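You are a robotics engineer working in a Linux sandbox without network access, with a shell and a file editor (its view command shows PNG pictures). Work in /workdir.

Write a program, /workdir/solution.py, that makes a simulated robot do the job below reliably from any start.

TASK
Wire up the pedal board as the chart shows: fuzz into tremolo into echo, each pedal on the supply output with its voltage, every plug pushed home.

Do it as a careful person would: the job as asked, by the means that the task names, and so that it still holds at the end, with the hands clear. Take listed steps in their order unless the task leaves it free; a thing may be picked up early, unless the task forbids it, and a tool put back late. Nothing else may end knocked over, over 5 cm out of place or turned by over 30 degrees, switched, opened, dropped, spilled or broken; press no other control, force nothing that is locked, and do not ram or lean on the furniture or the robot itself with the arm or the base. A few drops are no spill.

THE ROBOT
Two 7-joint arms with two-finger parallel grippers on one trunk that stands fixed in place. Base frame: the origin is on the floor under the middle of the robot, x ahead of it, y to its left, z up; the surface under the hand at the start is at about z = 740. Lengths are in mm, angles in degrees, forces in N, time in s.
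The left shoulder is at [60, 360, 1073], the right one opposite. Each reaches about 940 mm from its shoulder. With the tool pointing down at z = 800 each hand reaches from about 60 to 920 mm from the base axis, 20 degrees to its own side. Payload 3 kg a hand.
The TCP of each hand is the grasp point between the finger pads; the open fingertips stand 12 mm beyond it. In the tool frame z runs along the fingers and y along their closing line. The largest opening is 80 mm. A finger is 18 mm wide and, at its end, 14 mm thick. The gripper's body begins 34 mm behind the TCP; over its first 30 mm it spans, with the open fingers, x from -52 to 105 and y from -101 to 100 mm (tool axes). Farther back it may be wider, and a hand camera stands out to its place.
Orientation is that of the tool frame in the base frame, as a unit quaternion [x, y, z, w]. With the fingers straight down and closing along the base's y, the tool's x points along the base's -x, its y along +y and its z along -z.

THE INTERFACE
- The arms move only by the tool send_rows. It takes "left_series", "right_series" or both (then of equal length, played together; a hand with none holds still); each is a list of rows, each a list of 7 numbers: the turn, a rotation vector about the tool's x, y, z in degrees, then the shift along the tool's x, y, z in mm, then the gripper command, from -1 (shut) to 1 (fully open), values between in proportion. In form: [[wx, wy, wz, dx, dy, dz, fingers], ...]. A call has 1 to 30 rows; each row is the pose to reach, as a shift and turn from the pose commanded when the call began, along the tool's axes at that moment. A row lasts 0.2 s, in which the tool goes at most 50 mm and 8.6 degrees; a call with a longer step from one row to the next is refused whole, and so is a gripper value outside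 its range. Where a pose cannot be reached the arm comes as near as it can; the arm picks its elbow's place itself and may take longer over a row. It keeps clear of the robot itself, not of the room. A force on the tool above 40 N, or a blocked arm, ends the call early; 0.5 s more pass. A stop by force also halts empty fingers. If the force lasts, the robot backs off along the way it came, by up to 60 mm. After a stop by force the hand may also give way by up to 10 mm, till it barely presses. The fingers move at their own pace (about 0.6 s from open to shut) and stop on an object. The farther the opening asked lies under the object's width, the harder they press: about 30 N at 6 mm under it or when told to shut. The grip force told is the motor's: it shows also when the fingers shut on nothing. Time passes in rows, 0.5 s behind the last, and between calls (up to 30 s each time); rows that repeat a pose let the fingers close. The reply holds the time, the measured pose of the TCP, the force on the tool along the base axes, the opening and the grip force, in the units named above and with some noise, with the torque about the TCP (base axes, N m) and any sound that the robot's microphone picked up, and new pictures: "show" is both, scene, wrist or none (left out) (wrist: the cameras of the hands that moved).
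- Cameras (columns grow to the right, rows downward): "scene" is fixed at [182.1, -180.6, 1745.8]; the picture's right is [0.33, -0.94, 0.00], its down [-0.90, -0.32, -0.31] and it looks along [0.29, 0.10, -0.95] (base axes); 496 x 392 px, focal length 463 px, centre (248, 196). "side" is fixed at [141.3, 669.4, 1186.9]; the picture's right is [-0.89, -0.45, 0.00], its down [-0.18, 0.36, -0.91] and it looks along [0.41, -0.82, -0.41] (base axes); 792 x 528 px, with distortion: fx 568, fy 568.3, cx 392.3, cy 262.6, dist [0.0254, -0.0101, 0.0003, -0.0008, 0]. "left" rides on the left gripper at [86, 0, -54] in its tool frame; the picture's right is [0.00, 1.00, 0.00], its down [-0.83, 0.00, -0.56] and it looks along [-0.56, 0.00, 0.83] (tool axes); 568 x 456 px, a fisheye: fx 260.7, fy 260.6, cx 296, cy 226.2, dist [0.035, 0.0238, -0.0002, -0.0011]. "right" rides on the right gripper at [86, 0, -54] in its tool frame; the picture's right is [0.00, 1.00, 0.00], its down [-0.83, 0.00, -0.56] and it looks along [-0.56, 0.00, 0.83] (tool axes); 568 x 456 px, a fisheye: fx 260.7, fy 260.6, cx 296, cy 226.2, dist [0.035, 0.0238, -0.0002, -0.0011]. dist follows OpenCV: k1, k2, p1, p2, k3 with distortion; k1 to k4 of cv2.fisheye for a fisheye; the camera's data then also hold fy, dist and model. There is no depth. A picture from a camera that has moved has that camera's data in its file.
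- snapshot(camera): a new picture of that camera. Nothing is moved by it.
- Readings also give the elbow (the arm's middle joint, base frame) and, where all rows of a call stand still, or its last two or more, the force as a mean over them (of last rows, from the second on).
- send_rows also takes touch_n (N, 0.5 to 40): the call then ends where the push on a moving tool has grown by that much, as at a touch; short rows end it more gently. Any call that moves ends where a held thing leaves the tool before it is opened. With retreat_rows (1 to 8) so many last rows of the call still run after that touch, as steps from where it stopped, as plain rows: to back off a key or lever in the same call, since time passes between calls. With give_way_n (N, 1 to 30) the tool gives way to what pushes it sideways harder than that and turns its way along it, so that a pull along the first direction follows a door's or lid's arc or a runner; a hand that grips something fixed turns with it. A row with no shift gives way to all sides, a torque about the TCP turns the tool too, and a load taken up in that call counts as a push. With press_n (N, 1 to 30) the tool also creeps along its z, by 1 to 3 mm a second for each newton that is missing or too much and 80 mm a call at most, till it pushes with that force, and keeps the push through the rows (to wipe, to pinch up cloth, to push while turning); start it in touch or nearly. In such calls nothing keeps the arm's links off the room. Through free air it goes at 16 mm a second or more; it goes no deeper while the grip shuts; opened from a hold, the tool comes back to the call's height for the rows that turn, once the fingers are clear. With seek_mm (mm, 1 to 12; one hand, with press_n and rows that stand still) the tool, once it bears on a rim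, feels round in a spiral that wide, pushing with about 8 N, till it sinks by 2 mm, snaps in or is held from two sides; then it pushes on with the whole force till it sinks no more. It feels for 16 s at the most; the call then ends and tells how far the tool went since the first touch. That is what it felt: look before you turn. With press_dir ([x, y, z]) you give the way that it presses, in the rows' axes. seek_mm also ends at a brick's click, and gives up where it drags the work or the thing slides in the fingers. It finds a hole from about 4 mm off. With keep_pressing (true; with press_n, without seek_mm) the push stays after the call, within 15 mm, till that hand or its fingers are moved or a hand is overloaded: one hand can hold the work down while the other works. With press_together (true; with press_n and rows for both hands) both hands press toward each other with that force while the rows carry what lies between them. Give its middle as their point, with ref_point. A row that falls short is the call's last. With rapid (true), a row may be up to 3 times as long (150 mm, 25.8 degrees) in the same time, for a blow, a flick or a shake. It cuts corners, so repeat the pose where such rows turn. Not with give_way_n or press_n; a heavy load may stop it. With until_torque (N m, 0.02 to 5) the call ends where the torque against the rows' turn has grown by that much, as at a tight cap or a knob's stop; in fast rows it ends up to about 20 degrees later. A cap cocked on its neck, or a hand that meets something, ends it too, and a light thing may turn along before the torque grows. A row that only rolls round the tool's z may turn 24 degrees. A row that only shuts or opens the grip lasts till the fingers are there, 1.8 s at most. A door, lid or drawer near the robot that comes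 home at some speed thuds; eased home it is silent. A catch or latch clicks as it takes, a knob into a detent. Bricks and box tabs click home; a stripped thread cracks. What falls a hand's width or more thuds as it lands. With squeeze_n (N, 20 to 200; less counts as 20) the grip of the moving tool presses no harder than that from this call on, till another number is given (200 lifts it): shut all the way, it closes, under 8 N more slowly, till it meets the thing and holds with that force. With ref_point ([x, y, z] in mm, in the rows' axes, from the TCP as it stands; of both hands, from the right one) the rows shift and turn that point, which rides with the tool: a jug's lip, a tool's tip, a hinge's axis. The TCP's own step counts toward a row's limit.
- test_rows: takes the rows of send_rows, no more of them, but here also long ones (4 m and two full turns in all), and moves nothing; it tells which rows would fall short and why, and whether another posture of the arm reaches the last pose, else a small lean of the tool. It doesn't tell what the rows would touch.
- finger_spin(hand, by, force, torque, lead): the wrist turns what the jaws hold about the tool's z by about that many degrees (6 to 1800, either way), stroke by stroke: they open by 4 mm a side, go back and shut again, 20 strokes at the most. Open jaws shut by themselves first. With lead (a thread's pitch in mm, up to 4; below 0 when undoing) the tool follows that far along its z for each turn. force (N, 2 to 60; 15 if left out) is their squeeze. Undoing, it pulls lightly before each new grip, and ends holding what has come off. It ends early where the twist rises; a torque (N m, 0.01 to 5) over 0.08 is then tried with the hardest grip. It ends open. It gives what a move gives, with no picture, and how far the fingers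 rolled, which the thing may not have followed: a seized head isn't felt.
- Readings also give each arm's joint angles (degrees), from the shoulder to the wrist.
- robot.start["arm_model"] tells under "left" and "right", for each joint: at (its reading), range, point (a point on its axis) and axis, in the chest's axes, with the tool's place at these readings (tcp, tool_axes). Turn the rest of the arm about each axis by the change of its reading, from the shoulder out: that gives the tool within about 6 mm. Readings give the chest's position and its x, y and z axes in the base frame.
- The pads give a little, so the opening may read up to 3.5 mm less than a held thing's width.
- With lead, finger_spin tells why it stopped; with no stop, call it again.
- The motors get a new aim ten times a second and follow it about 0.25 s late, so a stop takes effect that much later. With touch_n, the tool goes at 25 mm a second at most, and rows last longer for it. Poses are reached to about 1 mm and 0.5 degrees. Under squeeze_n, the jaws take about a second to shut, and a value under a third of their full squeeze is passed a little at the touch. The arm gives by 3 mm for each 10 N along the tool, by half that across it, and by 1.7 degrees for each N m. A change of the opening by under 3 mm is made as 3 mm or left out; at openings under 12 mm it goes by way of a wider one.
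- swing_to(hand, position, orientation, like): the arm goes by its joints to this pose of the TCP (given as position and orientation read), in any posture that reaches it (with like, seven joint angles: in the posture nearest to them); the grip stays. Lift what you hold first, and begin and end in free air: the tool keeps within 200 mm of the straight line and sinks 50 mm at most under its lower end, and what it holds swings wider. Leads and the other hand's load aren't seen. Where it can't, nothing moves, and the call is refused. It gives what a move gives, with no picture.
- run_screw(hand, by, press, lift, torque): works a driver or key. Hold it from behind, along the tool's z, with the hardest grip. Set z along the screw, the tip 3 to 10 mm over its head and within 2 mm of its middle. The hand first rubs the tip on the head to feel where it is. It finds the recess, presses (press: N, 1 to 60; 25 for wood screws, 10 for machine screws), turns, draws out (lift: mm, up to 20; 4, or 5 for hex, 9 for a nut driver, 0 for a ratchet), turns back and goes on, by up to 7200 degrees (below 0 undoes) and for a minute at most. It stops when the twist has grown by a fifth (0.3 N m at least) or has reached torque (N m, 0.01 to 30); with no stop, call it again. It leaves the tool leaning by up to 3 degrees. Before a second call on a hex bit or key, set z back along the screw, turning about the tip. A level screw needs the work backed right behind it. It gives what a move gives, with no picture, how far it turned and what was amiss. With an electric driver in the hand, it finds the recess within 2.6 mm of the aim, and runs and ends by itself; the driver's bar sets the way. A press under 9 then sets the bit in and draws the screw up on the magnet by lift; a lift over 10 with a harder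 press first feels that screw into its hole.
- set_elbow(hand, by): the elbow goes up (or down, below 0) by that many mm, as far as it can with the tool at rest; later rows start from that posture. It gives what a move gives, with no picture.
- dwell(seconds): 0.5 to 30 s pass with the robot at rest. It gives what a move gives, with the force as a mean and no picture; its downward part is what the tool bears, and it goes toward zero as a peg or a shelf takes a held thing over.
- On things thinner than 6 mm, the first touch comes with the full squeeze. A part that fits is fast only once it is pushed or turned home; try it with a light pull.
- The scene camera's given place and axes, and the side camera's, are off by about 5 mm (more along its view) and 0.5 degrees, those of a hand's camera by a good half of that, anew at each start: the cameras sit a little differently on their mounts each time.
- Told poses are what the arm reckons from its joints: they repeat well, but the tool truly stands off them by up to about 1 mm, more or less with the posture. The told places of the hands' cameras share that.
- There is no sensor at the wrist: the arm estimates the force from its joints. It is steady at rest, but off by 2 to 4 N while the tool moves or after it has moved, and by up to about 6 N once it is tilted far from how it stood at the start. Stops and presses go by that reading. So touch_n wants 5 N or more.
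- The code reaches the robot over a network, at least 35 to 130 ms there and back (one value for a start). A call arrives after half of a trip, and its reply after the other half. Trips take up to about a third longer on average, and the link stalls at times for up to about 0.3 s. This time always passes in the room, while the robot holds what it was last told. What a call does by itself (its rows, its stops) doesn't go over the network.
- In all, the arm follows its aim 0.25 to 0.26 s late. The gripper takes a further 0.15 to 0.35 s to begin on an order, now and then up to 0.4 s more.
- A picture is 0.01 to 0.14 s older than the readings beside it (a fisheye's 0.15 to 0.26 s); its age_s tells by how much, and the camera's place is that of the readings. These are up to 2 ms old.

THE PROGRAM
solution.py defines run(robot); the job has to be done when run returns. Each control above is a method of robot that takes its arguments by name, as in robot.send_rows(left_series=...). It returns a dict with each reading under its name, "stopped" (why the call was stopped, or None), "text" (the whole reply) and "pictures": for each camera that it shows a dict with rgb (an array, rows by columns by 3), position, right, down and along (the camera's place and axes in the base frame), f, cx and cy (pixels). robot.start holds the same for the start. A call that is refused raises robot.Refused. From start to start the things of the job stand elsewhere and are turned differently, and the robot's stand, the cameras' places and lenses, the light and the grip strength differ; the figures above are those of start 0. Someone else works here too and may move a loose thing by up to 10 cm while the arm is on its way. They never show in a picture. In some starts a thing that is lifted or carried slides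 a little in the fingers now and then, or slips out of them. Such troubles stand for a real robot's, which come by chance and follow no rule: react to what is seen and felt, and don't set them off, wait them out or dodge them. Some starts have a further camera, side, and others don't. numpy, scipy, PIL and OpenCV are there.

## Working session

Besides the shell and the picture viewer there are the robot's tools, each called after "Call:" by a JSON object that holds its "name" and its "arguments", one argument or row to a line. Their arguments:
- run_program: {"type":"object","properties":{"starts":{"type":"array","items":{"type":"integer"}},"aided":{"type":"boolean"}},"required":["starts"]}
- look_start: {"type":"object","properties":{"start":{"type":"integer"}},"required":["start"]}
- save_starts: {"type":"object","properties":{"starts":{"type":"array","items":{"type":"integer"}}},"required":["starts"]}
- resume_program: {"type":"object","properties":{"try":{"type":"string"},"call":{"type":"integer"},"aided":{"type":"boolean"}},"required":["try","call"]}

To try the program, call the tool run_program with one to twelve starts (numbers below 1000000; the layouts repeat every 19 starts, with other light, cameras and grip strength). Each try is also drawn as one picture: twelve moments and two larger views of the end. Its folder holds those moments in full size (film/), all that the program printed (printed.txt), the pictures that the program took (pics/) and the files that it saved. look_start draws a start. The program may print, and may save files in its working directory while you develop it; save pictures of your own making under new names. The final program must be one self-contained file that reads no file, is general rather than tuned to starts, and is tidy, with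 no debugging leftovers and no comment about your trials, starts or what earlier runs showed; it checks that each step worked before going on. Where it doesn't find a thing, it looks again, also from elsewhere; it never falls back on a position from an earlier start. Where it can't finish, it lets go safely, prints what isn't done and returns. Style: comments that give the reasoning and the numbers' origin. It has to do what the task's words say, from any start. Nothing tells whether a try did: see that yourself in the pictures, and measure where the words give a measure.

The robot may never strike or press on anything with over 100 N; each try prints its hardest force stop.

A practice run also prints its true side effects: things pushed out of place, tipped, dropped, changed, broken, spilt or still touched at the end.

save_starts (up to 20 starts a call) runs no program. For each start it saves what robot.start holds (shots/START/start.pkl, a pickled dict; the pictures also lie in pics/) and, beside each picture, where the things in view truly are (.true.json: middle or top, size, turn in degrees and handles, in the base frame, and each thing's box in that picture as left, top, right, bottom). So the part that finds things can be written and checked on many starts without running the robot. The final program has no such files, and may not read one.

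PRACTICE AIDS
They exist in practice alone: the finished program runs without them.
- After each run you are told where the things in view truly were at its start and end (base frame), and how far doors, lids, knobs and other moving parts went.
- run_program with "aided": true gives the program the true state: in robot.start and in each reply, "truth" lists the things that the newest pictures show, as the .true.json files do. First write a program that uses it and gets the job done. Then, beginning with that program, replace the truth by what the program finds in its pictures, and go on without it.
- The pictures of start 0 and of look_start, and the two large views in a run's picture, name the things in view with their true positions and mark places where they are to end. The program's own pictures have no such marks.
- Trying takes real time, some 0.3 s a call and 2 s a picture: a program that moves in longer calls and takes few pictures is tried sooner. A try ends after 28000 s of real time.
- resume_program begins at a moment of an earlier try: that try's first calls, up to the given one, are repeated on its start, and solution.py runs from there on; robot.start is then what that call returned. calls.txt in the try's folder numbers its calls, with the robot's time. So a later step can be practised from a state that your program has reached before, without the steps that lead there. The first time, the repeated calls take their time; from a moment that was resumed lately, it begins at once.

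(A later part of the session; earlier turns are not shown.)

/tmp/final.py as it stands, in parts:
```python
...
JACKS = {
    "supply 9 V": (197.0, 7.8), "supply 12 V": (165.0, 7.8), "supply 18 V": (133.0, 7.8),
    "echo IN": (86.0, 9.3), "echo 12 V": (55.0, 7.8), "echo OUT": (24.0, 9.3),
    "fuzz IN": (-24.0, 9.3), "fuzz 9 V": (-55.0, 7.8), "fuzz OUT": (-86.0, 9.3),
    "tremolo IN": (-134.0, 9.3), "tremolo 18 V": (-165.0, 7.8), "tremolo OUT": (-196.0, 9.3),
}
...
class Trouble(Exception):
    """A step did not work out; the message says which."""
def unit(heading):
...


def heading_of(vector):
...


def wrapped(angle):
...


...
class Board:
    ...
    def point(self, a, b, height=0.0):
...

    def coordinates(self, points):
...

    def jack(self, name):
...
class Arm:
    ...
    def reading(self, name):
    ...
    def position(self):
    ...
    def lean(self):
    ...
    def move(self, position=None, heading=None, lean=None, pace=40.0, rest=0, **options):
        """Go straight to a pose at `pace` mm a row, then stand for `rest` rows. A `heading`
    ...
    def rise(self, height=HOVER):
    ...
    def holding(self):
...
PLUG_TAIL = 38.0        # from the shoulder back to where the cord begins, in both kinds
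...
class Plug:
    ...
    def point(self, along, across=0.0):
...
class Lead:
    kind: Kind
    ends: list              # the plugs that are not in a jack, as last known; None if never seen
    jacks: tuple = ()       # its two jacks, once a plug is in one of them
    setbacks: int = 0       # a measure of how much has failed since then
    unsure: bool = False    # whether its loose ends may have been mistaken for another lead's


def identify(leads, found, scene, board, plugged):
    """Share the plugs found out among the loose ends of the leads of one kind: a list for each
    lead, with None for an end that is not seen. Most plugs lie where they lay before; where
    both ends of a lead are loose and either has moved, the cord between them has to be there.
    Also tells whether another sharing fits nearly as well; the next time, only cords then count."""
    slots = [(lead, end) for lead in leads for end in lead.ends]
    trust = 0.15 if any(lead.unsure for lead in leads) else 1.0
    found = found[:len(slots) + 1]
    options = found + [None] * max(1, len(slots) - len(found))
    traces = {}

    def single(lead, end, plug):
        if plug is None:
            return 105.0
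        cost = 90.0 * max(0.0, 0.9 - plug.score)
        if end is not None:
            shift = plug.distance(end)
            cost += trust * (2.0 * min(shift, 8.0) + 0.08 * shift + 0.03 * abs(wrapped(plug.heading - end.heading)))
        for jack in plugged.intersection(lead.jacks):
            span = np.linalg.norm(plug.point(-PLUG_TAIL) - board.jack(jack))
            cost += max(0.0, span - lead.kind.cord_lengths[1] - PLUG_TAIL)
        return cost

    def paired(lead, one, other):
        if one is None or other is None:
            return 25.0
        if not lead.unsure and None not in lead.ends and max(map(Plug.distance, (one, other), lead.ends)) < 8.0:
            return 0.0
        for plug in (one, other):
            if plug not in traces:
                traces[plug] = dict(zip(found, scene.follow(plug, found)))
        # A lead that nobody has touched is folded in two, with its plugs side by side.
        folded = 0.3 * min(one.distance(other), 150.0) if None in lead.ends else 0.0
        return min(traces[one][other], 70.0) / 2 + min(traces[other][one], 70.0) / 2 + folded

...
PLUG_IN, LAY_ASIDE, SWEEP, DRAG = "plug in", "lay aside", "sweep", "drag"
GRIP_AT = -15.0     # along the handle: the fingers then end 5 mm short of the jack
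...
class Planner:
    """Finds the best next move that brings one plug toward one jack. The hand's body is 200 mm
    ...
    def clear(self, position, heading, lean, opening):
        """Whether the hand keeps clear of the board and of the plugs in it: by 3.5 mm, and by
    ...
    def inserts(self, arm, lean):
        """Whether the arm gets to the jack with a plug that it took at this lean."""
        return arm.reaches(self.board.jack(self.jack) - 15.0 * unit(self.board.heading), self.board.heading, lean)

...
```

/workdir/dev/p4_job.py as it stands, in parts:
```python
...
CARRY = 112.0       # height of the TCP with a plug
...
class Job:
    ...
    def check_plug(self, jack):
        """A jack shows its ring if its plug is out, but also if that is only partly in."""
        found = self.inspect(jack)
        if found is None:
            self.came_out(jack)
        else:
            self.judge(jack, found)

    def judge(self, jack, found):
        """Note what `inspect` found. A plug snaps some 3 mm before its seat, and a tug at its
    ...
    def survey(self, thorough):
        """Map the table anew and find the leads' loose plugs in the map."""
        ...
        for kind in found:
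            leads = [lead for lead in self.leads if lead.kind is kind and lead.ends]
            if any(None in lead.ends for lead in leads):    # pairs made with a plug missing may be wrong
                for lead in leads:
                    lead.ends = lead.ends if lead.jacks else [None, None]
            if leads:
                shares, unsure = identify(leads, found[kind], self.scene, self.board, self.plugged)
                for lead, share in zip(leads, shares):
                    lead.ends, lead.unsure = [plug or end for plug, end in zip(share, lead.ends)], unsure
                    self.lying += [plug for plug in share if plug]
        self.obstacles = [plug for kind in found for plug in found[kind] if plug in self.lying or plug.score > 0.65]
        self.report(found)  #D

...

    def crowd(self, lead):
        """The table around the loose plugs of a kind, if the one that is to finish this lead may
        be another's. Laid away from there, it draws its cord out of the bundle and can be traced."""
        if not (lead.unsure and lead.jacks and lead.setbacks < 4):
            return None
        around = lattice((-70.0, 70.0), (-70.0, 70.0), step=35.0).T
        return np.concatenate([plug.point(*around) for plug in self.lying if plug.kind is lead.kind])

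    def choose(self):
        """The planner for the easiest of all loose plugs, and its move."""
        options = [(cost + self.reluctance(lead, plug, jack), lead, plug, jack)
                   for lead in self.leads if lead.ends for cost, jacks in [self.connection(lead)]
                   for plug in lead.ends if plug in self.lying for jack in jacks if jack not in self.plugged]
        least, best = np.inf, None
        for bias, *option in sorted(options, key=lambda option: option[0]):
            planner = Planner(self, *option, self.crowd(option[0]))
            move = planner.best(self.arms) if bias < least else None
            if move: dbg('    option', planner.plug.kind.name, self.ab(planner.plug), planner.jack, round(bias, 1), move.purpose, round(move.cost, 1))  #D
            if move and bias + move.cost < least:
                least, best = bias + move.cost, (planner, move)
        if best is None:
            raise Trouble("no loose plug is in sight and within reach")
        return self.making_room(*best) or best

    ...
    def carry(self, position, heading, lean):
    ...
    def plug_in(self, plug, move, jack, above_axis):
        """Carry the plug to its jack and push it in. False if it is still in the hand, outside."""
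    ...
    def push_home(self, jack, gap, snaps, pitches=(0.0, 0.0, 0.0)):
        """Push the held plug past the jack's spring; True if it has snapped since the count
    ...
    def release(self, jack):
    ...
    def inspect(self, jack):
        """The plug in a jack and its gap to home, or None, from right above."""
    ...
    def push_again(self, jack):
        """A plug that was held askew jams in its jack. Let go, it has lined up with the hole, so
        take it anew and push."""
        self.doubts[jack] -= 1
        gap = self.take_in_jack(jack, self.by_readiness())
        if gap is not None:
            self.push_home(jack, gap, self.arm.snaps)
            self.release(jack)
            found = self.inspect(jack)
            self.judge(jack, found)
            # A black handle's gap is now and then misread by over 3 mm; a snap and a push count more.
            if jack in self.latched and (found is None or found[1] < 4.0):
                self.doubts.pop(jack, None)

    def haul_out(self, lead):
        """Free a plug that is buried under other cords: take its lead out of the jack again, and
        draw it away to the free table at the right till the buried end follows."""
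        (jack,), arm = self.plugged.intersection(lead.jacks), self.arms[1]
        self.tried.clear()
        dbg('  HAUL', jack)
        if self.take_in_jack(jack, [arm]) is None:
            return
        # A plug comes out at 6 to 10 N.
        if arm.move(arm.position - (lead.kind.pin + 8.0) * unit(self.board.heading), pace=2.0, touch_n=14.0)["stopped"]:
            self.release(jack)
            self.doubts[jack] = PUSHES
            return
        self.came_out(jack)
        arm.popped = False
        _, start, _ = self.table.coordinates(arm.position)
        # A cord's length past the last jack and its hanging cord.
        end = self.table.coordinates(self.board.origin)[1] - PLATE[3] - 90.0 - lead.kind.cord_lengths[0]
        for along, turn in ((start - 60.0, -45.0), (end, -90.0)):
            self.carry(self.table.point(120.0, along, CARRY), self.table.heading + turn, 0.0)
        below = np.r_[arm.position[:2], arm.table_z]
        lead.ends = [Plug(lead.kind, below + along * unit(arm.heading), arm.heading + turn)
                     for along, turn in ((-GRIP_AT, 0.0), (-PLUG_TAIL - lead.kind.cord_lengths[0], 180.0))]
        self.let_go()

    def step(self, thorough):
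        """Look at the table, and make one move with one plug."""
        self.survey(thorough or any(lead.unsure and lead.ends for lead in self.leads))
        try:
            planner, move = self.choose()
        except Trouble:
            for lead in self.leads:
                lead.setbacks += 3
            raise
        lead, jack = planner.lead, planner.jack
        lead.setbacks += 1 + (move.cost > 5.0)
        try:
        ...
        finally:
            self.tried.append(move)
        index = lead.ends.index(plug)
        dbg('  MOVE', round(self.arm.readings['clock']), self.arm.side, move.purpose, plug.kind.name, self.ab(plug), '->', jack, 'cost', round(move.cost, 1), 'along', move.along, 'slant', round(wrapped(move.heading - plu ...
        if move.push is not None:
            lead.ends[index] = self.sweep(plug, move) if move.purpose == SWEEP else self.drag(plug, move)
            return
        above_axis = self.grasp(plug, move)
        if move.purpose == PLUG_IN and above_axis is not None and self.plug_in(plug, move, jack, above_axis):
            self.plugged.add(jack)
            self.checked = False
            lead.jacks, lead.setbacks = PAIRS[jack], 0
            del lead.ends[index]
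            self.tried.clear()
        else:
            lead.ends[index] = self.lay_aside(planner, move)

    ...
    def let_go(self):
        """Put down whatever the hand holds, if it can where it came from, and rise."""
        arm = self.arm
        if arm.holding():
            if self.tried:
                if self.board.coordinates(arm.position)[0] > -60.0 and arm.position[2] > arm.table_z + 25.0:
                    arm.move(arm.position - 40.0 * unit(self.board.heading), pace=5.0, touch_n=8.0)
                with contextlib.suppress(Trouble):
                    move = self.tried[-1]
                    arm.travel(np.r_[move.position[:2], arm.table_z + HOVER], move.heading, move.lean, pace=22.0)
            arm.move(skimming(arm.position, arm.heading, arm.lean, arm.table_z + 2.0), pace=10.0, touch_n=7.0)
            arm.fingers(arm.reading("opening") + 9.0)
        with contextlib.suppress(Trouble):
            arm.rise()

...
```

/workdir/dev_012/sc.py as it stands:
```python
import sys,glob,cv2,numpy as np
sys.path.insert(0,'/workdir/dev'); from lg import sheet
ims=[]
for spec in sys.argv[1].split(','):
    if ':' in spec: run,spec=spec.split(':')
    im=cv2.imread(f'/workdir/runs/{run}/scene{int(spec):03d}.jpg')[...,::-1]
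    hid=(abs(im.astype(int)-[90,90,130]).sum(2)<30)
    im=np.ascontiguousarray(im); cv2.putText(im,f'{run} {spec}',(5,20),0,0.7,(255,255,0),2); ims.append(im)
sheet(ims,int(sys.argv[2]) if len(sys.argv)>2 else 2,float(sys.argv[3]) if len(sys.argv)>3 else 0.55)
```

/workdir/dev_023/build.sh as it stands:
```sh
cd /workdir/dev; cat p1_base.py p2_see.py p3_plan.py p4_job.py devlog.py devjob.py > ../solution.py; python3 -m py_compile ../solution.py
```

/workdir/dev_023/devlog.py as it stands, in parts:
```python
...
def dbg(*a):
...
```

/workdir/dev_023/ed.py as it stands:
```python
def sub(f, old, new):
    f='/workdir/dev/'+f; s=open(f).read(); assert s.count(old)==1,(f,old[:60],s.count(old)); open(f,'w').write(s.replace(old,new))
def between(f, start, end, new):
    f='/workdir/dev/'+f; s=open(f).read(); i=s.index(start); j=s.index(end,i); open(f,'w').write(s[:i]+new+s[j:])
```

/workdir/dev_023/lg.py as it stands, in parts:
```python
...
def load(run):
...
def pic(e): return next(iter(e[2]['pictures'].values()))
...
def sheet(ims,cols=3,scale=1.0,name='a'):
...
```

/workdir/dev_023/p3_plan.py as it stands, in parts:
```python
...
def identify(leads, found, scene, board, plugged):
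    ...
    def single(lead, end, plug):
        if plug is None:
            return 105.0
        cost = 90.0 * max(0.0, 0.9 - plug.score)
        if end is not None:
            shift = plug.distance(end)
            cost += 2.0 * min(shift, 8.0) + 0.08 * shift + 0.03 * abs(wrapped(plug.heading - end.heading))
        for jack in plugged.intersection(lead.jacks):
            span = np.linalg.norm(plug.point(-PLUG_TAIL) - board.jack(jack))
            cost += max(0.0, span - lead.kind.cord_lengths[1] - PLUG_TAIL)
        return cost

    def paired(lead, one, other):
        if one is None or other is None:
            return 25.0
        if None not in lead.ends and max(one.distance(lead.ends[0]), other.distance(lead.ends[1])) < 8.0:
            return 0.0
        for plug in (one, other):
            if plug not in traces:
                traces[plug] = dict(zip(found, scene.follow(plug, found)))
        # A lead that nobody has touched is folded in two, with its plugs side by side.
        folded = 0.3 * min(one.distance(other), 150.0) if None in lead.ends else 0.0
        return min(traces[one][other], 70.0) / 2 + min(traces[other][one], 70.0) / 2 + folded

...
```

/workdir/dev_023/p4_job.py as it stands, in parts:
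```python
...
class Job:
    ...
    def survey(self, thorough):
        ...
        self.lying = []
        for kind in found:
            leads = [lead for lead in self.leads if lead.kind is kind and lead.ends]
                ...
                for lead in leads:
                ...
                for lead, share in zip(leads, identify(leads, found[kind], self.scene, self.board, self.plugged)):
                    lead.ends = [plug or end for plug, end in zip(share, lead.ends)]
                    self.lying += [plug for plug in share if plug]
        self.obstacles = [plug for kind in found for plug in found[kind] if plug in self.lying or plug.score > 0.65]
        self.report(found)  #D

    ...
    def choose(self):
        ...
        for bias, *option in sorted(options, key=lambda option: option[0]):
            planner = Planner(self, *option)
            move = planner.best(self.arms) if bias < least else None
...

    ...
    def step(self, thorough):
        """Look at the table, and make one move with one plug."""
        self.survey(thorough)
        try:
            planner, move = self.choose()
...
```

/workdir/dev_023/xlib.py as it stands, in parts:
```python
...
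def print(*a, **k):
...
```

```bash
cd /workdir/dev; grep -n -E "SURVEY" /workdir/runs/029_start158/out.txt | sed -E 's/.*SURVEY ([0-9]+) pic ([0-9]+) board (\[[^]]*\]) ([-0-9.]+).*/\1:\2\3\4/' | tr -s ' ' | tr '\n' ' ' | cut -c1-900; echo; awk '/pic 114 /,/pic 141 /' /workdir/runs/029_start158/out.txt | grep -v -E "option|SURVEY|identify" | cut -c1-140; python3 sc.py 029_start158:5,10,11,12 2 0.8 620
```

```text
85:27[551.1 3.4]-2.3 169:37[551.4 2.8]-2.2 273:48[551.6 2.6]-2.3 383:59[551.8 2.7]-2.3 458:69[551.7 3. ]-2.3 516:79[551.5 2.4]-2.3 581:89[551.3 2.7]-2.3 659:99[551.2 2.8]-2.3 707:104[551.3 2.7]-2.3 759:114[550.9 2.9]-2.3 832:124[551.2 2.4]-2.3 931:141[533.8 115.8]-25.4 1010:151[533.8 115.4]-25.4 1118:162[537.6 111.5]-24.2 1168:171[537.5 111.7]-24.3 1298:182[541.5 105.5]-22.3 1428:193[550.8 101.7]-21.1 1516:203[551.3 101.1]-21.1 1601:213[551.1 101.1]-21.1 1687:223[551. 101.]-21.1 1756:233[551.2 100.9]-21.1 1908:245[550.6 101.7]-21.2 1989:255[551.5 101.3]-21.1 2055:265[551.2 101.1]-21.2 2137:275[551.1 101.2]-21.2 2265:288[563.7 87.9]-15.9 2364:299[571.3 82.7]-15.1 2490:310[577.5 76.5]-12.8 2610:321[584.5 75.8]-14.4 2732:332[594. 66.9]-11.3 2862:343[600.3 62.1]-9.6 2942:353[600.2 62.4]-9.6 3057:364[597.4 65.2]-10.6 3170:375[594.8 67.8]-11.5 3261:386[596.2 64.9]-10.3 3364:397[600.5 62.6]-9.1

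  MOVE 768 left lay aside power (-63,-62,137) -> fuzz 9 V cost 11.2 along -15.0 slant -135 lean 10.0 open 38 
    grasp short 1.3 width 8.3 force [ 0.2 -0.9  4.5] 
    lay at (-154,-160,-180)
      call 249 send_rows t 781.5  | stopped in row 2 (left hand): the force on the tool changed by as much as was asked; the commanded pose 
  TROUBLE the left hand is held back
      call 253 send_rows t 792.3  | stopped in row 7 (left hand): the force on the tool changed by as much as was asked; the commanded pose 
      swung [  41.5    3.5    5.   137.5   -0.4   38.9 -156. ]
  MOVE 863 left plug in power (-160,-3,160) -> tremolo 18 V cost 0.0 along -15.0 slant 0 lean 0.0 open 16 
      call 274 send_rows t 869.5  | stopped in row 6 (left hand): the force on the tool changed by as much as was asked; the commanded pose 
  TROUBLE the fingers came down on something
  board: few rings 0 of 10
  board: few rings 0 of 10
  board: few rings 0 of 10
  BOARD LOST
  found [551.5 117.2 740. ] -27.0 [533.5 115.2 740. ] -25.2 9
      swung [-38.4 -22.6  -1.1 145.3  -0.5  57.4 -38.8][ WARN:0@0.013] global loadsave.cpp:275 findDecoder imread_('/workdir/runs/029_start158/scene005.jpg'): can't open/read file: check file path/integrity
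Traceback (most recent call last):
  File "/workdir/dev/sc.py", line 8, in <module>
    im=cv2.imread(f)[...,::-1]
       ~~~~~~~~~~~~~^^^^^^^^^^
TypeError: 'NoneType' object is not subscriptable
```

View /workdir/view/a.png

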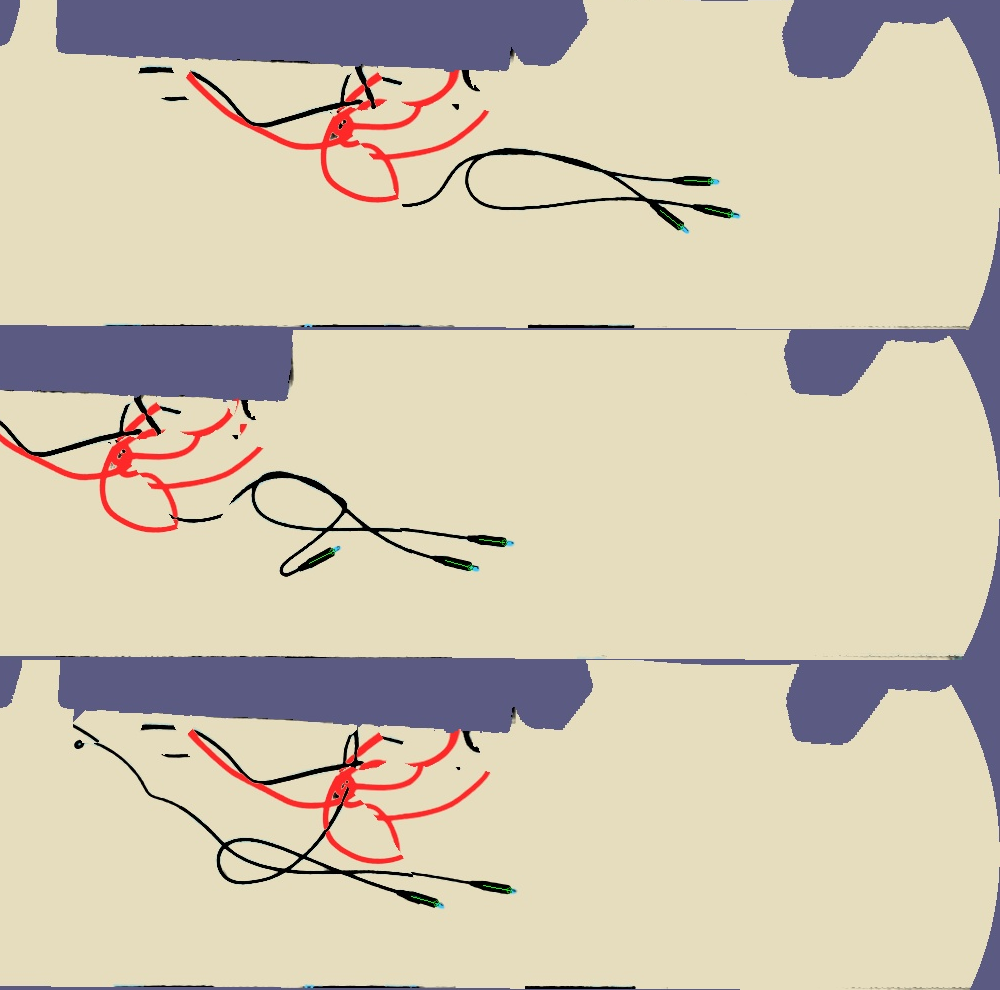

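```bash
cd /workdir/dev; python3 - <<'E'
from lg import *
L=load('029_start158'); print([(i,L[i][0],L[i][1],L[i][2]['clock']) for i in range(114,128)])
sheet([pic(L[i])['rgb'] for i in (114,115,117,124,125,126)],3,0.75)
E
```

```text
[(114, 'close', 244, 768.5), (115, 'board', 256, 796.8), (116, 'survey', 257, 799.0), (117, 'survey', 258, 801.6), (118, 'survey', 260, 809.3), (119, 'survey', 261, 814.7), (120, 'survey', 262, 817.2), (121, 'survey', 263, 820.4), (122, 'survey', 264, 823.0), (123, 'survey', 267, 831.9), (124, 'close', 272, 862.7), (125, 'board', 277, 877.8), (126, 'board', 278, 879.4), (127, 'board', 279, 881.4)]
```

View /workdir/view/a.png

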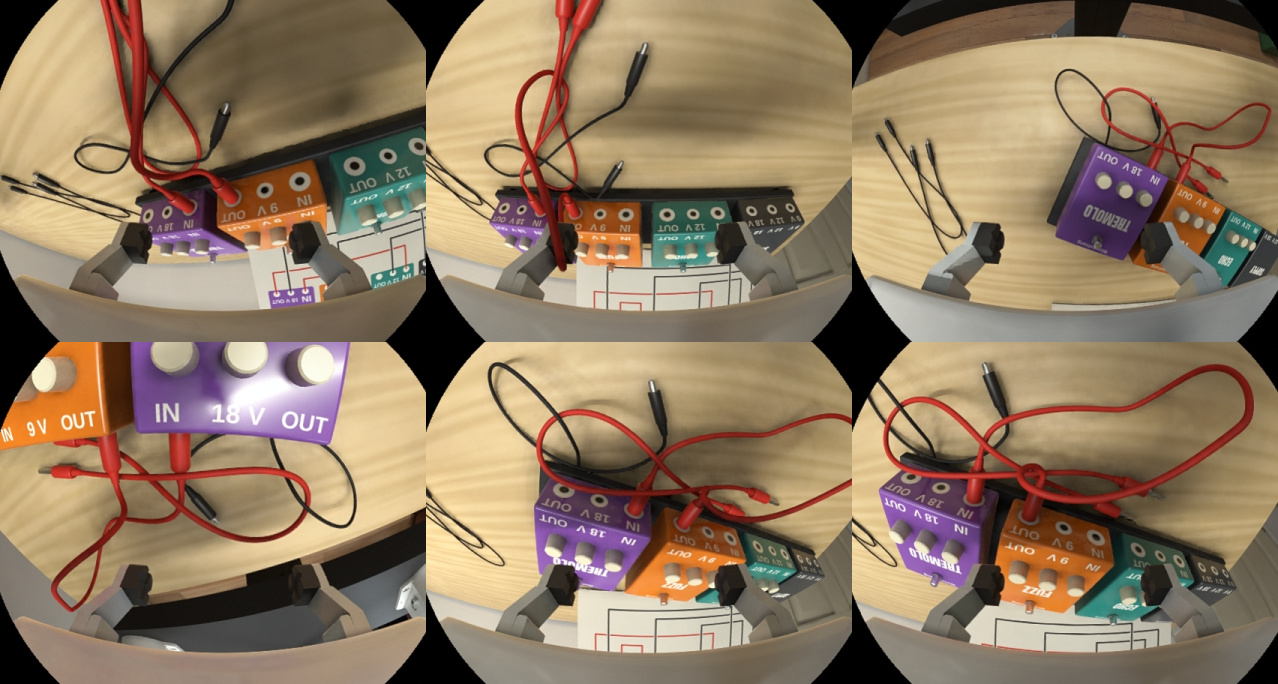

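```bash
cd /workdir/dev && cat > _e.py <<'E'
from ed import *
sub('p4_job.py','''        self.survey(thorough or any(lead.unsure and lead.ends for lead in self.leads))
''','''        self.survey(thorough)
''')
between('p4_job.py','''    def crowd(self, lead):''','''    def choose(self):''','')
sub('p4_job.py','''Planner(self, *option, self.crowd(option[0]))''','''Planner(self, *option)''')
sub('p4_job.py','''                    lead.ends, lead.unsure = [plug or end for plug, end in zip(share, lead.ends)], unsure
''','''                    lead.ends = [plug or end for plug, end in zip(share, lead.ends)]
                    lead.unsure = len(leads) > 1 and (lead.unsure or unsure)
''')
sub('p3_plan.py','''    unsure: bool = False    # whether its loose ends may have been mistaken for another lead's
''','''    unsure: bool = False    # whether its loose ends may have been mistaken for another lead's

    @property
    def on_trial(self):
        """Whether its last plug has to be shown to be its own before that may go into a jack."""
        return self.unsure and bool(self.jacks)
''')
sub('p3_plan.py','''    Also tells whether another sharing fits nearly as well; the next time, only cords then count."""''','''    Also tells whether another sharing fits nearly as well, as where two cords run together."""''')
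sub('p3_plan.py','''    trust = 0.15 if any(lead.unsure for lead in leads) else 1.0
''','')
sub('p3_plan.py','''            cost += trust * (2.0 * min(shift, 8.0) + 0.08 * shift + 0.03 * abs(wrapped(plug.heading - end.heading)))''',
'''            cost += 2.0 * min(shift, 8.0) + 0.08 * shift + 0.03 * abs(wrapped(plug.heading - end.heading))''')
sub('p3_plan.py','''if not lead.unsure and None not in lead.ends and''','''if None not in lead.ends and''')
sub('p3_plan.py','''        """Whether the arm gets to the jack with a plug that it took at this lean."""
''','''        """Whether the arm gets to the jack with a plug that it took at this lean. One on trial
        first goes to the free table at the right."""
        if self.lead.on_trial:
            return arm.side == "right"
''')
sub('p4_job.py','''            # A black handle's gap is now and then misread by over 3 mm; a snap and a push count more.
            if jack in self.latched and (found is None or found[1] < 4.0):
                self.doubts.pop(jack, None)''','''            if jack in self.latched:    # a snap and a push count more than a gap seen among cords
                self.doubts.pop(jack, None)''')
sub('p4_job.py','''            found = self.inspect(jack)
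            self.judge(jack, found)
            if jack in self.latched:    # a snap and a push count more than a gap seen among cords
                self.doubts.pop(jack, None)''','''            if jack in self.latched:    # a snap and a push count more than a gap seen among cords
                del self.doubts[jack]
            else:
                self.judge(jack, self.inspect(jack))''')
sub('p4_job.py','''    def haul_out(self, lead):''','''    def tethered(self, lead, move):
        """Whether the plug in the hand belongs to a half-done lead. It is drawn slowly away from
        that lead's jack, till the cord pulls or would have had to. Another lead's plug is left
        out there, and the one that lies nearest to the jack becomes the next guess."""
        (jack,), arm, (shortest, longest) = self.plugged.intersection(lead.jacks), self.arm, lead.kind.cord_lengths
        anchor = self.board.point(-PLUG_TAIL, JACKS[jack][0], CARRY)
        heading = heading_of(self.table.point(120.0, self.table.coordinates(anchor)[1] - longest - 70.0) - anchor)
        # The lean puts the plug in line with a cord that is taut down to the jack.
        self.carry(anchor + (shortest - 60.0) * unit(heading), heading, move.lean + 9.0)
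        pulled = arm.move(anchor + (longest + 80.0) * unit(heading), pace=2.5, touch_n=7.0)["stopped"]
        dbg('    TRIAL', bool(pulled), round(np.linalg.norm(arm.position - anchor)), arm.reading('wrist_force'), arm.reading('opening'))
        if not arm.holding():
            raise Trouble("the plug slipped out of the fingers")
        if pulled:
            arm.move(arm.position - 60.0 * unit(heading), pace=10.0)
            return True
        guesses = [(other, index, np.linalg.norm(end.shoulder - anchor) if end else np.inf) for other in self.leads
                   if other.kind is lead.kind and other is not lead for index, end in enumerate(other.ends)]
        other, index, _ = min(guesses, key=lambda guess: guess[2])
        lead.ends, other.ends[index], lead.setbacks = [other.ends[index]], self.leave(lead.kind), 0
        return False

    def leave(self, kind):
        """Put the plug in the hand down right here."""
        arm = self.arm
        laid = Plug(kind, np.r_[arm.position[:2], arm.table_z] - GRIP_AT * unit(arm.heading), arm.heading)
        self.tried.clear()
        self.let_go()
        return laid

    def haul_out(self, lead):''')
between('p4_job.py','''        below = np.r_[arm.position[:2], arm.table_z]''','''    def step(self''','''        laid = self.leave(lead.kind)
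        lead.ends = [laid, Plug(lead.kind, laid.point(-2 * PLUG_TAIL - lead.kind.cord_lengths[0]), laid.heading + 180.0)]

''')
sub('p4_job.py','''        if move.purpose == PLUG_IN and above_axis is not None and self.plug_in(plug, move, jack, above_axis):
''','''        ready = move.purpose == PLUG_IN and above_axis is not None
        if ready and lead.on_trial:
            if not self.tethered(lead, move):
                return
            lead.unsure = False
            ready = planner.inserts(move.arm, move.lean)
        if ready and self.plug_in(plug, move, jack, above_axis):
''')
sub('p4_job.py','''        """Put down whatever the hand holds, if it can where it came from, and rise."""''','''        """Put down whatever the hand holds, if it can where it came from. Then rise gently, and so
        high that a loop of cord slips off the fingers before it can drag the board along."""''')
sub('p4_job.py','''        with contextlib.suppress(Trouble):
            arm.rise()

    def prepare''','''        if arm.position[2] < arm.table_z + 150.0:
            arm.move(np.r_[arm.position[:2], arm.table_z + 280.0], touch_n=8.0)

    def prepare''')
E
python3 _e.py; sh build.sh; python3 final.py /tmp/final.py; sed -n '/def let_go/,/def prepare/p' p4_job.py; sed -n '/def push_again/,/def tethered/p' p4_job.py
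```

```text
1722 lines; longest 121
    def let_go(self):
        """Put down whatever the hand holds, if it can where it came from. Then rise gently, and so
        high that a loop of cord slips off the fingers before it can drag the board along."""
        arm = self.arm
        if arm.holding():
            if self.tried:
                if self.board.coordinates(arm.position)[0] > -60.0 and arm.position[2] > arm.table_z + 25.0:
                    arm.move(arm.position - 40.0 * unit(self.board.heading), pace=5.0, touch_n=8.0)
                with contextlib.suppress(Trouble):
                    move = self.tried[-1]
                    arm.travel(np.r_[move.position[:2], arm.table_z + HOVER], move.heading, move.lean, pace=22.0)
            arm.move(skimming(arm.position, arm.heading, arm.lean, arm.table_z + 2.0), pace=10.0, touch_n=7.0)
            arm.fingers(arm.reading("opening") + 9.0)
        if arm.position[2] < arm.table_z + 150.0:
            arm.move(np.r_[arm.position[:2], arm.table_z + 280.0], touch_n=8.0)

    def prepare(self):
    def push_again(self, jack):
        """A plug that was held askew jams in its jack. Let go, it has lined up with the hole, so
        take it anew and push."""
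        self.doubts[jack] -= 1
        gap = self.take_in_jack(jack, self.by_readiness())
        if gap is not None:
            self.push_home(jack, gap, self.arm.snaps)
            self.release(jack)
            if jack in self.latched:    # a snap and a push count more than a gap seen among cords
                del self.doubts[jack]
            else:
                self.judge(jack, self.inspect(jack))

    def tethered(self, lead, move):
```

```bash
cd /workdir/dev && cat > _e.py <<'E'
from ed import *
sub('p4_job.py','''        if gap is not None:
            self.push_home(jack, gap, self.arm.snaps)
            self.release(jack)
            if jack in self.latched:    # a snap and a push count more than a gap seen among cords
''','''        if gap is not None:
            was_latched = jack in self.latched
            self.push_home(jack, gap, self.arm.snaps)
            self.release(jack)
            if was_latched:     # a snap and a further push count more than a gap seen among cords
''')
sub('p4_job.py','''        lead.ends = [laid, Plug(lead.kind, laid.point(-2 * PLUG_TAIL - lead.kind.cord_lengths[0]), laid.heading + 180.0)]
''','''        behind = laid.point(-2 * PLUG_TAIL - lead.kind.cord_lengths[0])
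        lead.ends = [laid, Plug(lead.kind, behind, laid.heading + 180.0)]
''')
E
python3 _e.py; sh build.sh; python3 final.py /tmp/final.py; cat >> /workdir/solution.py <<'E'

_identify = identify
_n = [0]
def identify(leads, *a):
    best, unsure = _identify(leads, *a)
    half = [i for i, l in enumerate(leads) if l.jacks]
    if half and len(leads) > 1 and not hasattr(leads[half[0]], 'forced'):
        leads[half[0]].forced = True; _n[0] += 1
        j = 1 - half[0] if half[0] < 2 else 0
        if _n[0] % 2 == 0:
            best[half[0]][0], best[j][0] = best[j][0], best[half[0]][0]; dbg('  FORCED SWAP')
        return best, True
    return best, unsure
E
```

```text
1724 lines; longest 120
```

Call:
{"name": "run_program", "arguments": {
  "starts": [142,130,196,215]
}}

```text
start 142: the program ran to its end; ended at 4068 s after 1147 calls; force stops 0; side effects: none; picture: runs/030_start142/film.png
truly, at the start (base frame, mm): red patch lead middle [523.0, -135.0, 747.0]; red patch plug middle [520.0, 1.0, 747.0], turned 168.0 degrees; red patch plug middle [560.0, 0.0, 746.0], turned 170.0 degrees; red patch lead middle [513.0, -18.0, 743.0]; red patch plug middle [467.0, 113.0, 746.0], turned -169.0 degrees; red patch plug middle [506.0, 121.0, 746.0], turned -169.0 degrees; black power lead middle [664.0, -536.0, 742.0]; black power plug middle [530.0, -572.0, 745.0], turned -87.0 degrees; black power plug middle [528.0, -532.0, 745.0], turned -87.0 degrees; black power lead middle [630.0, -431.0, 743.0]; black power plug middle [512.0, -484.0, 745.0], turned -76.0 degrees; black power plug middle [502.0, -445.0, 745.0], turned -77.0 degrees; black power lead middle [541.0, -228.0, 743.0]; black power plug middle [521.0, -90.0, 746.0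], turned -169.0 degrees; black power plug middle [560.0, -92.0, 745.0], turned 178.0 degrees
truly, at the end (base frame, mm): red patch lead middle [555.0, -220.0, 762.0]; red patch plug middle [692.0, -217.0, 780.0], turned 72.0 degrees; red patch plug middle [678.0, -263.0, 780.0], turned 72.0 degrees; red patch lead middle [594.0, -154.0, 764.0]; red patch plug middle [743.0, -53.0, 780.0], turned 69.0 degrees; red patch plug middle [659.0, -322.0, 780.0], turned 72.0 degrees; black power lead middle [691.0, -17.0, 783.0]; black power plug middle [756.0, 26.0, 780.0], turned -107.0 degrees; black power plug middle [725.0, -79.0, 780.0], turned 73.0 degrees; black power lead middle [641.0, -68.0, 768.0]; black power plug middle [767.0, 56.0, 780.0], turned -105.0 degrees; black power plug middle [691.0, -184.0, 780.0], turned -108.0 degrees; black power lead middle [598.0, -128.0, 755.0]; black power plug middle [748.0, -5.0, 780.0], turned 69.0 degrees; black power plug middle [659.0, -289.0, 780.0], turned 72.0 degrees
All five leads are plugged in and home.

start 130: the program ran to its end; ended at 1553 s after 475 calls; force stops 0; side effects: none; picture: runs/030_start130/film.png
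truly, at the start (base frame, mm): red patch lead middle [473.0, 146.0, 745.0]; red patch plug middle [447.0, 283.0, 746.0], turned -180.0 degrees; red patch plug middle [488.0, 283.0, 746.0], turned -180.0 degrees; red patch lead middle [419.0, 107.0, 746.0]; red patch plug middle [362.0, 233.0, 746.0], turned -165.0 degrees; red patch plug middle [402.0, 243.0, 746.0], turned -166.0 degrees; black power lead middle [560.0, -269.0, 742.0]; black power plug middle [469.0, -374.0, 745.0], turned -53.0 degrees; black power plug middle [445.0, -342.0, 745.0], turned -53.0 degrees; black power lead middle [447.0, -207.0, 742.0]; black power plug middle [341.0, -281.0, 745.0], turned -67.0 degrees; black power plug middle [325.0, -244.0, 745.0], turned -67.0 degrees; black power lead middle [494.0, 21.0, 743.0]; black power plug middle [472.0, 157.0, 745.0], turned 178.0 degrees; black power plug middle [512.0, 156.0, 745.0], turned 178.0 degrees; pedal board middle [635.0, 87.0, 780.0], turned -95.0 degrees
truly, at the end (base frame, mm): red patch lead middle [472.0, -55.0, 772.0]; red patch plug middle [556.0, -35.0, 780.0], turned 84.0 degrees; red patch plug middle [561.0, 12.0, 780.0], turned 84.0 degrees; red patch lead middle [450.0, 47.0, 762.0]; red patch plug middle [577.0, 183.0, 780.0], turned 84.0 degrees; red patch plug middle [550.0, -97.0, 780.0], turned 84.0 degrees; black power lead middle [454.0, 175.0, 758.0]; black power plug middle [577.0, 295.0, 780.0], turned -95.0 degrees; black power plug middle [552.0, 44.0, 780.0], turned 84.0 degrees; black power lead middle [468.0, 195.0, 763.0]; black power plug middle [574.0, 263.0, 780.0], turned 86.0 degrees; black power plug middle [564.0, 154.0, 780.0], turned 85.0 degrees; black power lead middle [483.0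, 48.0, 775.0]; black power plug middle [571.0, 231.0, 780.0], turned 83.0 degrees; black power plug middle [543.0, -66.0, 780.0], turned -93.0 degrees
All five leads are plugged in and home.

start 196: the program ran to its end; ended at 3427 s after 1019 calls; force stops 1, the hardest at 40 N; side effects: none; picture: runs/030_start196/film.png
truly, at the start (base frame, mm): red patch lead middle [402.0, 67.0, 746.0]; red patch plug middle [451.0, 196.0, 746.0], turned 148.0 degrees; red patch plug middle [485.0, 176.0, 746.0], turned 148.0 degrees; red patch lead middle [437.0, 21.0, 747.0]; red patch plug middle [337.0, 116.0, 746.0], turned -145.0 degrees; red patch plug middle [368.0, 141.0, 746.0], turned -146.0 degrees; black power lead middle [509.0, -373.0, 743.0]; black power plug middle [411.0, -471.0, 745.0], turned -54.0 degrees; black power plug middle [388.0, -439.0, 745.0], turned -54.0 degrees; black power lead middle [569.0, -332.0, 744.0]; black power plug middle [449.0, -378.0, 745.0], turned -76.0 degrees; black power plug middle [441.0, -339.0, 745.0], turned -79.0 degrees; black power lead middle [506.0, -134.0, 742.0]; black power plug middle [464.0, -3.0, 745.0], turned -168.0 degrees; black power plug middle [503.0, 5.0, 745.0], turned -168.0 degrees; pedal board middle [615.0, -5.0, 780.0], turned -92.0 degrees
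truly, at the end (base frame, mm): red patch lead middle [444.0, -122.0, 763.0]; red patch plug middle [544.0, -125.0, 780.0], turned -96.0 degrees; red patch plug middle [548.0, -77.0, 780.0], turned -96.0 degrees; red patch lead middle [490.0, -55.0, 780.0]; red patch plug middle [538.0, -187.0, 780.0], turned 84.0 degrees; red patch plug middle [565.0, 94.0, 780.0], turned 84.0 degrees; black power lead middle [489.0, -19.0, 780.0]; black power plug middle [559.0, 141.0, 780.0], turned 85.0 degrees; black power plug middle [528.0, -153.0, 780.0], turned 77.0 degrees; black power lead middle [495.0, 54.0, 770.0]; black power plug middle [552.0, 64.0, 780.0], turned 85.0 degrees; black power plug middle [563.0, 173.0, 780.0], turned -95.0 degrees; black power lead middle [492.0, 39.0, 770.0]; black power plug middle [566.0, 205.0, 780.0], turned -95.0 degrees; black power plug middle [541.0, -46.0, 780.0], turned 84.0 degrees
All five leads are plugged in and home.

start 215: the program ran to its end; ended at 2213 s after 675 calls; force stops 0; side effects: none; picture: runs/030_start215/film.png
truly, at the start (base frame, mm): red patch lead middle [402.0, 67.0, 746.0]; red patch plug middle [451.0, 196.0, 746.0], turned 148.0 degrees; red patch plug middle [485.0, 176.0, 746.0], turned 148.0 degrees; red patch lead middle [437.0, 21.0, 747.0]; red patch plug middle [337.0, 116.0, 746.0], turned -145.0 degrees; red patch plug middle [368.0, 141.0, 746.0], turned -146.0 degrees; black power lead middle [509.0, -373.0, 743.0]; black power plug middle [411.0, -471.0, 745.0], turned -54.0 degrees; black power plug middle [388.0, -439.0, 745.0], turned -54.0 degrees; black power lead middle [569.0, -332.0, 744.0]; black power plug middle [449.0, -378.0, 745.0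], turned -76.0 degrees; black power plug middle [441.0, -339.0, 745.0], turned -79.0 degrees; black power lead middle [506.0, -134.0, 742.0]; black power plug middle [464.0, -3.0, 745.0], turned -168.0 degrees; black power plug middle [503.0, 5.0, 745.0], turned -168.0 degrees; pedal board middle [615.0, -5.0, 780.0], turned -92.0 degrees
truly, at the end (base frame, mm): red patch lead middle [448.0, -138.0, 766.0]; red patch plug middle [542.0, -131.0, 780.0], turned -92.0 degrees; red patch plug middle [544.0, -83.0, 780.0], turned -93.0 degrees; red patch lead middle [467.0, -60.0, 773.0]; red patch plug middle [540.0, -193.0, 780.0], turned 88.0 degrees; red patch plug middle [551.0, 88.0, 780.0], turned 88.0 degrees; black power lead middle [461.0, -45.0, 780.0]; black power plug middle [542.0, 135.0, 780.0], turned 91.0 degrees; black power plug middle [530.0, -162.0, 780.0], turned 86.0 degrees; black power lead middle [479.0, 27.0, 776.0]; black power plug middle [535.0, -52.0, 780.0], turned 88.0 degrees; black power plug middle [545.0, 199.0, 780.0], turned -91.0 degrees; black power lead middle [448.0, 124.0, 763.0]; black power plug middle [544.0, 167.0, 780.0], turned -90.0 degrees; black power plug middle [540.0, 58.0, 780.0], turned -92.0 degrees
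All five leads are plugged in and home.
```

```bash
cd /workdir/runs; for d in 030_*; do echo $d; grep -E "TRIAL|FORCED|UNSURE|TROUBLE|HAUL|END|CAME" $d/out.txt | cut -c1-110; done
```

```text
030_start130
    TRIAL True 446 [ 1.4  6.7 -2.2] 11.9
  FORCED SWAP
    TRIAL False 548 [-1.  -0.2  0. ] 8.6
    TRIAL True 502 [ 1.3  5.4 -1.6] 8.5
    TRIAL True 492 [-1.2  4.3  0.1] 8.6
END plugged 10 doubts {} clock 1553 pics 157
030_start142
    TRIAL True 446 [ 2.9  6.1 -1.2] 11.5
  FORCED SWAP
    TRIAL False 548 [ 2.8  0.9 -0.8] 8.5
    TRIAL False 548 [0.7 1.9 0.2] 8.5
  identify power 5 of 5 cost 133 traces 5 UNSURE
    TRIAL False 548 [ 1.7  1.7 -1.2] 8.5
    TRIAL False 547 [ 1.3  0.6 -0.5] 8.5
    TRIAL True 496 [ 2.3  3.7 -1.7] 8.5
  TROUBLE the fingers came down on something
  identify power 4 of 4 cost 211 traces 4 UNSURE
  identify power 4 of 4 cost 162 traces 4 UNSURE
    TRIAL True 454 [ 2.3  4.1 -1.7] 8.5
  identify power 2 of 3 cost 188 traces 2 UNSURE
  TROUBLE the power plug is no longer where it lay
  TROUBLE the power plug is no longer where it lay
  identify power 3 of 3 cost 86 traces 3 UNSURE
    TRIAL True 465 [ 3.8  9.6 -2.6] 9.0
  HAUL fuzz 9 V
  CAME OUT fuzz 9 V
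  identify power 4 of 4 cost 200 traces 4 UNSURE
  FORCED SWAP
    TRIAL False 549 [2.5 0.6 0.4] 8.5
    TRIAL False 548 [2.5 1.2 0.2] 8.8
    TRIAL True 498 [ 3.2  3.9 -1.3] 8.7
  HAUL fuzz 9 V
  CAME OUT fuzz 9 V
  TROUBLE the fingers came down on something
  TROUBLE the fingers came down on something
    TRIAL True 449 [ 2.7  5.5 -2.2] 9.0
END plugged 10 doubts {} clock 4068 pics 369
030_start196
    TRIAL True 445 [-1.3  5.7  1. ] 11.3
  TROUBLE the fingers came down on something
  TROUBLE the fingers came down on something
  TROUBLE the fingers came down on something
  TROUBLE the fingers came down on something
  TROUBLE the fingers came down on something
  TROUBLE the right hand is held back
  TROUBLE the fingers came down on something
  FORCED SWAP
    TRIAL False 548 [-0.8  0.7 -2.3] 8.5
  identify power 4 of 5 cost 165 traces 4 UNSURE
  TROUBLE no loose plug is in sight and within reach
  TROUBLE no loose plug is in sight and within reach
  HAUL tremolo 18 V
  CAME OUT tremolo 18 V
  identify power 5 of 5 cost 195 traces 5 UNSURE
  identify power 5 of 5 cost 114 traces 5 UNSURE
    TRIAL True 483 [-1.3  5.1 -0.6] 8.6
  identify power 5 of 5 cost 300 traces 5 UNSURE
    TRIAL True 499 [ 1.6  6.  -0.9] 8.5
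  identify power 4 of 3 cost 71 traces 4 UNSURE
    TRIAL True 471 [ 2.3  8.  -1.4] 8.5
  TROUBLE the fingers came down on something
END plugged 10 doubts {} clock 3427 pics 383
030_start215
    TRIAL True 447 [ 2.5  5.8 -2.2] 11.5
  TROUBLE the fingers came down on something
  TROUBLE the fingers came down on something
  FORCED SWAP
    TRIAL False 548 [ 0.1  0.2 -1.4] 8.5
  identify power 4 of 5 cost 165 traces 4 UNSURE
  TROUBLE no loose plug is in sight and within reach
  TROUBLE no loose plug is in sight and within reach
  HAUL tremolo 18 V
  CAME OUT tremolo 18 V
  identify power 5 of 6 cost 218 traces 5 UNSURE
    TRIAL True 493 [ 1.9  2.7 -1.3] 8.5
    TRIAL True 451 [ 1.7  4.2 -1.5] 8.5
END plugged 10 doubts {} clock 2213 pics 255
```

```bash
cd /workdir/dev; grep -E "SURVEY" /workdir/runs/030_start142/out.txt | sed -E 's/.*SURVEY ([0-9]+) pic ([0-9]+) board (\[[^]]*\]) ([-0-9.]+).*/\2\3\4/' | tr -s ' ' | tr '\n' ' ' | sed -E 's/\.[0-9]//g' | cut -c1-1000; echo; awk '/FORCED/,/HAUL/' /workdir/runs/030_start215/out.txt | grep -E "SURVEY|MOVE|TRIAL" | cut -c1-220
```

```text
33[ 643 -158]3 38[ 643 -158]3 44[ 643 -158]3 49[ 643 -158]3 55[ 643 -158]3 60[ 642 -158]3 65[ 643 -158]3 71[ 643 -159. ]3 76[ 643 -158]3 81[ 643 -158]3 91[ 643 -158]3 101[ 643 -158]3 112[ 643 -158]3 123[ 643 -158]3 134[ 643 -158]3 144[ 643 -159. ]3 154[ 643 -158]3 164[ 643 -158]3 170[ 643 -158]3 181[ 649 -156]2 191[ 649 -156]2 201[ 648 -155]2 206[ 649. -156]2 221[ 654 -153]0 227[ 654 -154. ]0 232[ 654 -154]0 237[ 654 -154]0 243[ 659 -151]-0 254[ 665 -149]-2 260[ 675 -145]-5 271[ 682 -143]-7 277[ 694 -140]-10 292[ 705 -138]-13 302[ 705 -138]-13 308[ 705 -137]-13 318[ 705. -138]-13 324[ 707 -137]-13 330[ 714 -136]-15 336[ 714 -136]-15 

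SURVEY 843 pic 115 board [552.1   1.8] -2.2 a (-204,-264,-124) (-222,-252,-147) | o (-101,-388,-166)? (-110,-349,-166) | o (-133,-488,-141) (-157,-457,-141) | o (-101,-388,-166) extra ['(-117,-167,44)']
  MOVE 859 right plug in power (-100,-387,-165) -> supply 18 V cost 1.8 along -15.0 slant 0 lean 0.0 open 16 
    TRIAL False 548 [ 0.1  0.2 -1.4] 8.5
SURVEY 955 pic 125 board [551.5   1.8] -2.2 a (-203,-264,-124) (-221,-251,-147) | o (-103,-321,143) (-124,-738,-70) | o (-133,-488,-141) (-155,-457,-138) | o (-110,-349,-166)? extra ['(-116,-167,43)']
  MOVE 973 left lay aside patch (-220,-251,-145) -> tremolo OUT cost 4.0 along 15.0 slant 0 lean 0.0 open 12 
SURVEY 1041 pic 135 board [551.1   1.9] -2.2 a (-200,-264,-166) (-171,-310,-147) | o (-103,-320,143) (-124,-738,-70) | o (-132,-487,-142) (-155,-456,-138) | o (-109,-349,-166)? extra ['(-61,-171,75)']
  MOVE 1057 left plug in patch (-199,-264,-166) -> tremolo OUT cost 0.2 along -15.0 slant 0 lean 0.0 open 19 
SURVEY 1144 pic 146 board [551.8   1.9] -2.2 a (-189,-294,-147) | o (-103,-321,144) (-124,-739,-70) | o (-134,-488,-141) (-155,-456,-138) | o (-110,-349,-166)? extra ['(-8,-167,31)', '(-100,-195,-170)']
  MOVE 1158 left plug in patch (-189,-294,-147) -> echo IN cost 0.2 along -15.0 slant 0 lean 0.0 open 19 
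SURVEY 1253 pic 157 board [551.3   1.6] -2.2 o (-102,-321,144) (-123,-739,-70) | o (-132,-487,-142) (-155,-456,-139) | o (-110,-349,-166)? extra ['(-99,-126,115)']
SURVEY 1299 pic 166 board [552.2   2.3] -2.2 o (-104,-322,144) (-125,-739,-70) | o (-134,-488,-141) (-156,-457,-138) | o (-111,-349,-166)? extra ['(-101,-127,115)']
```

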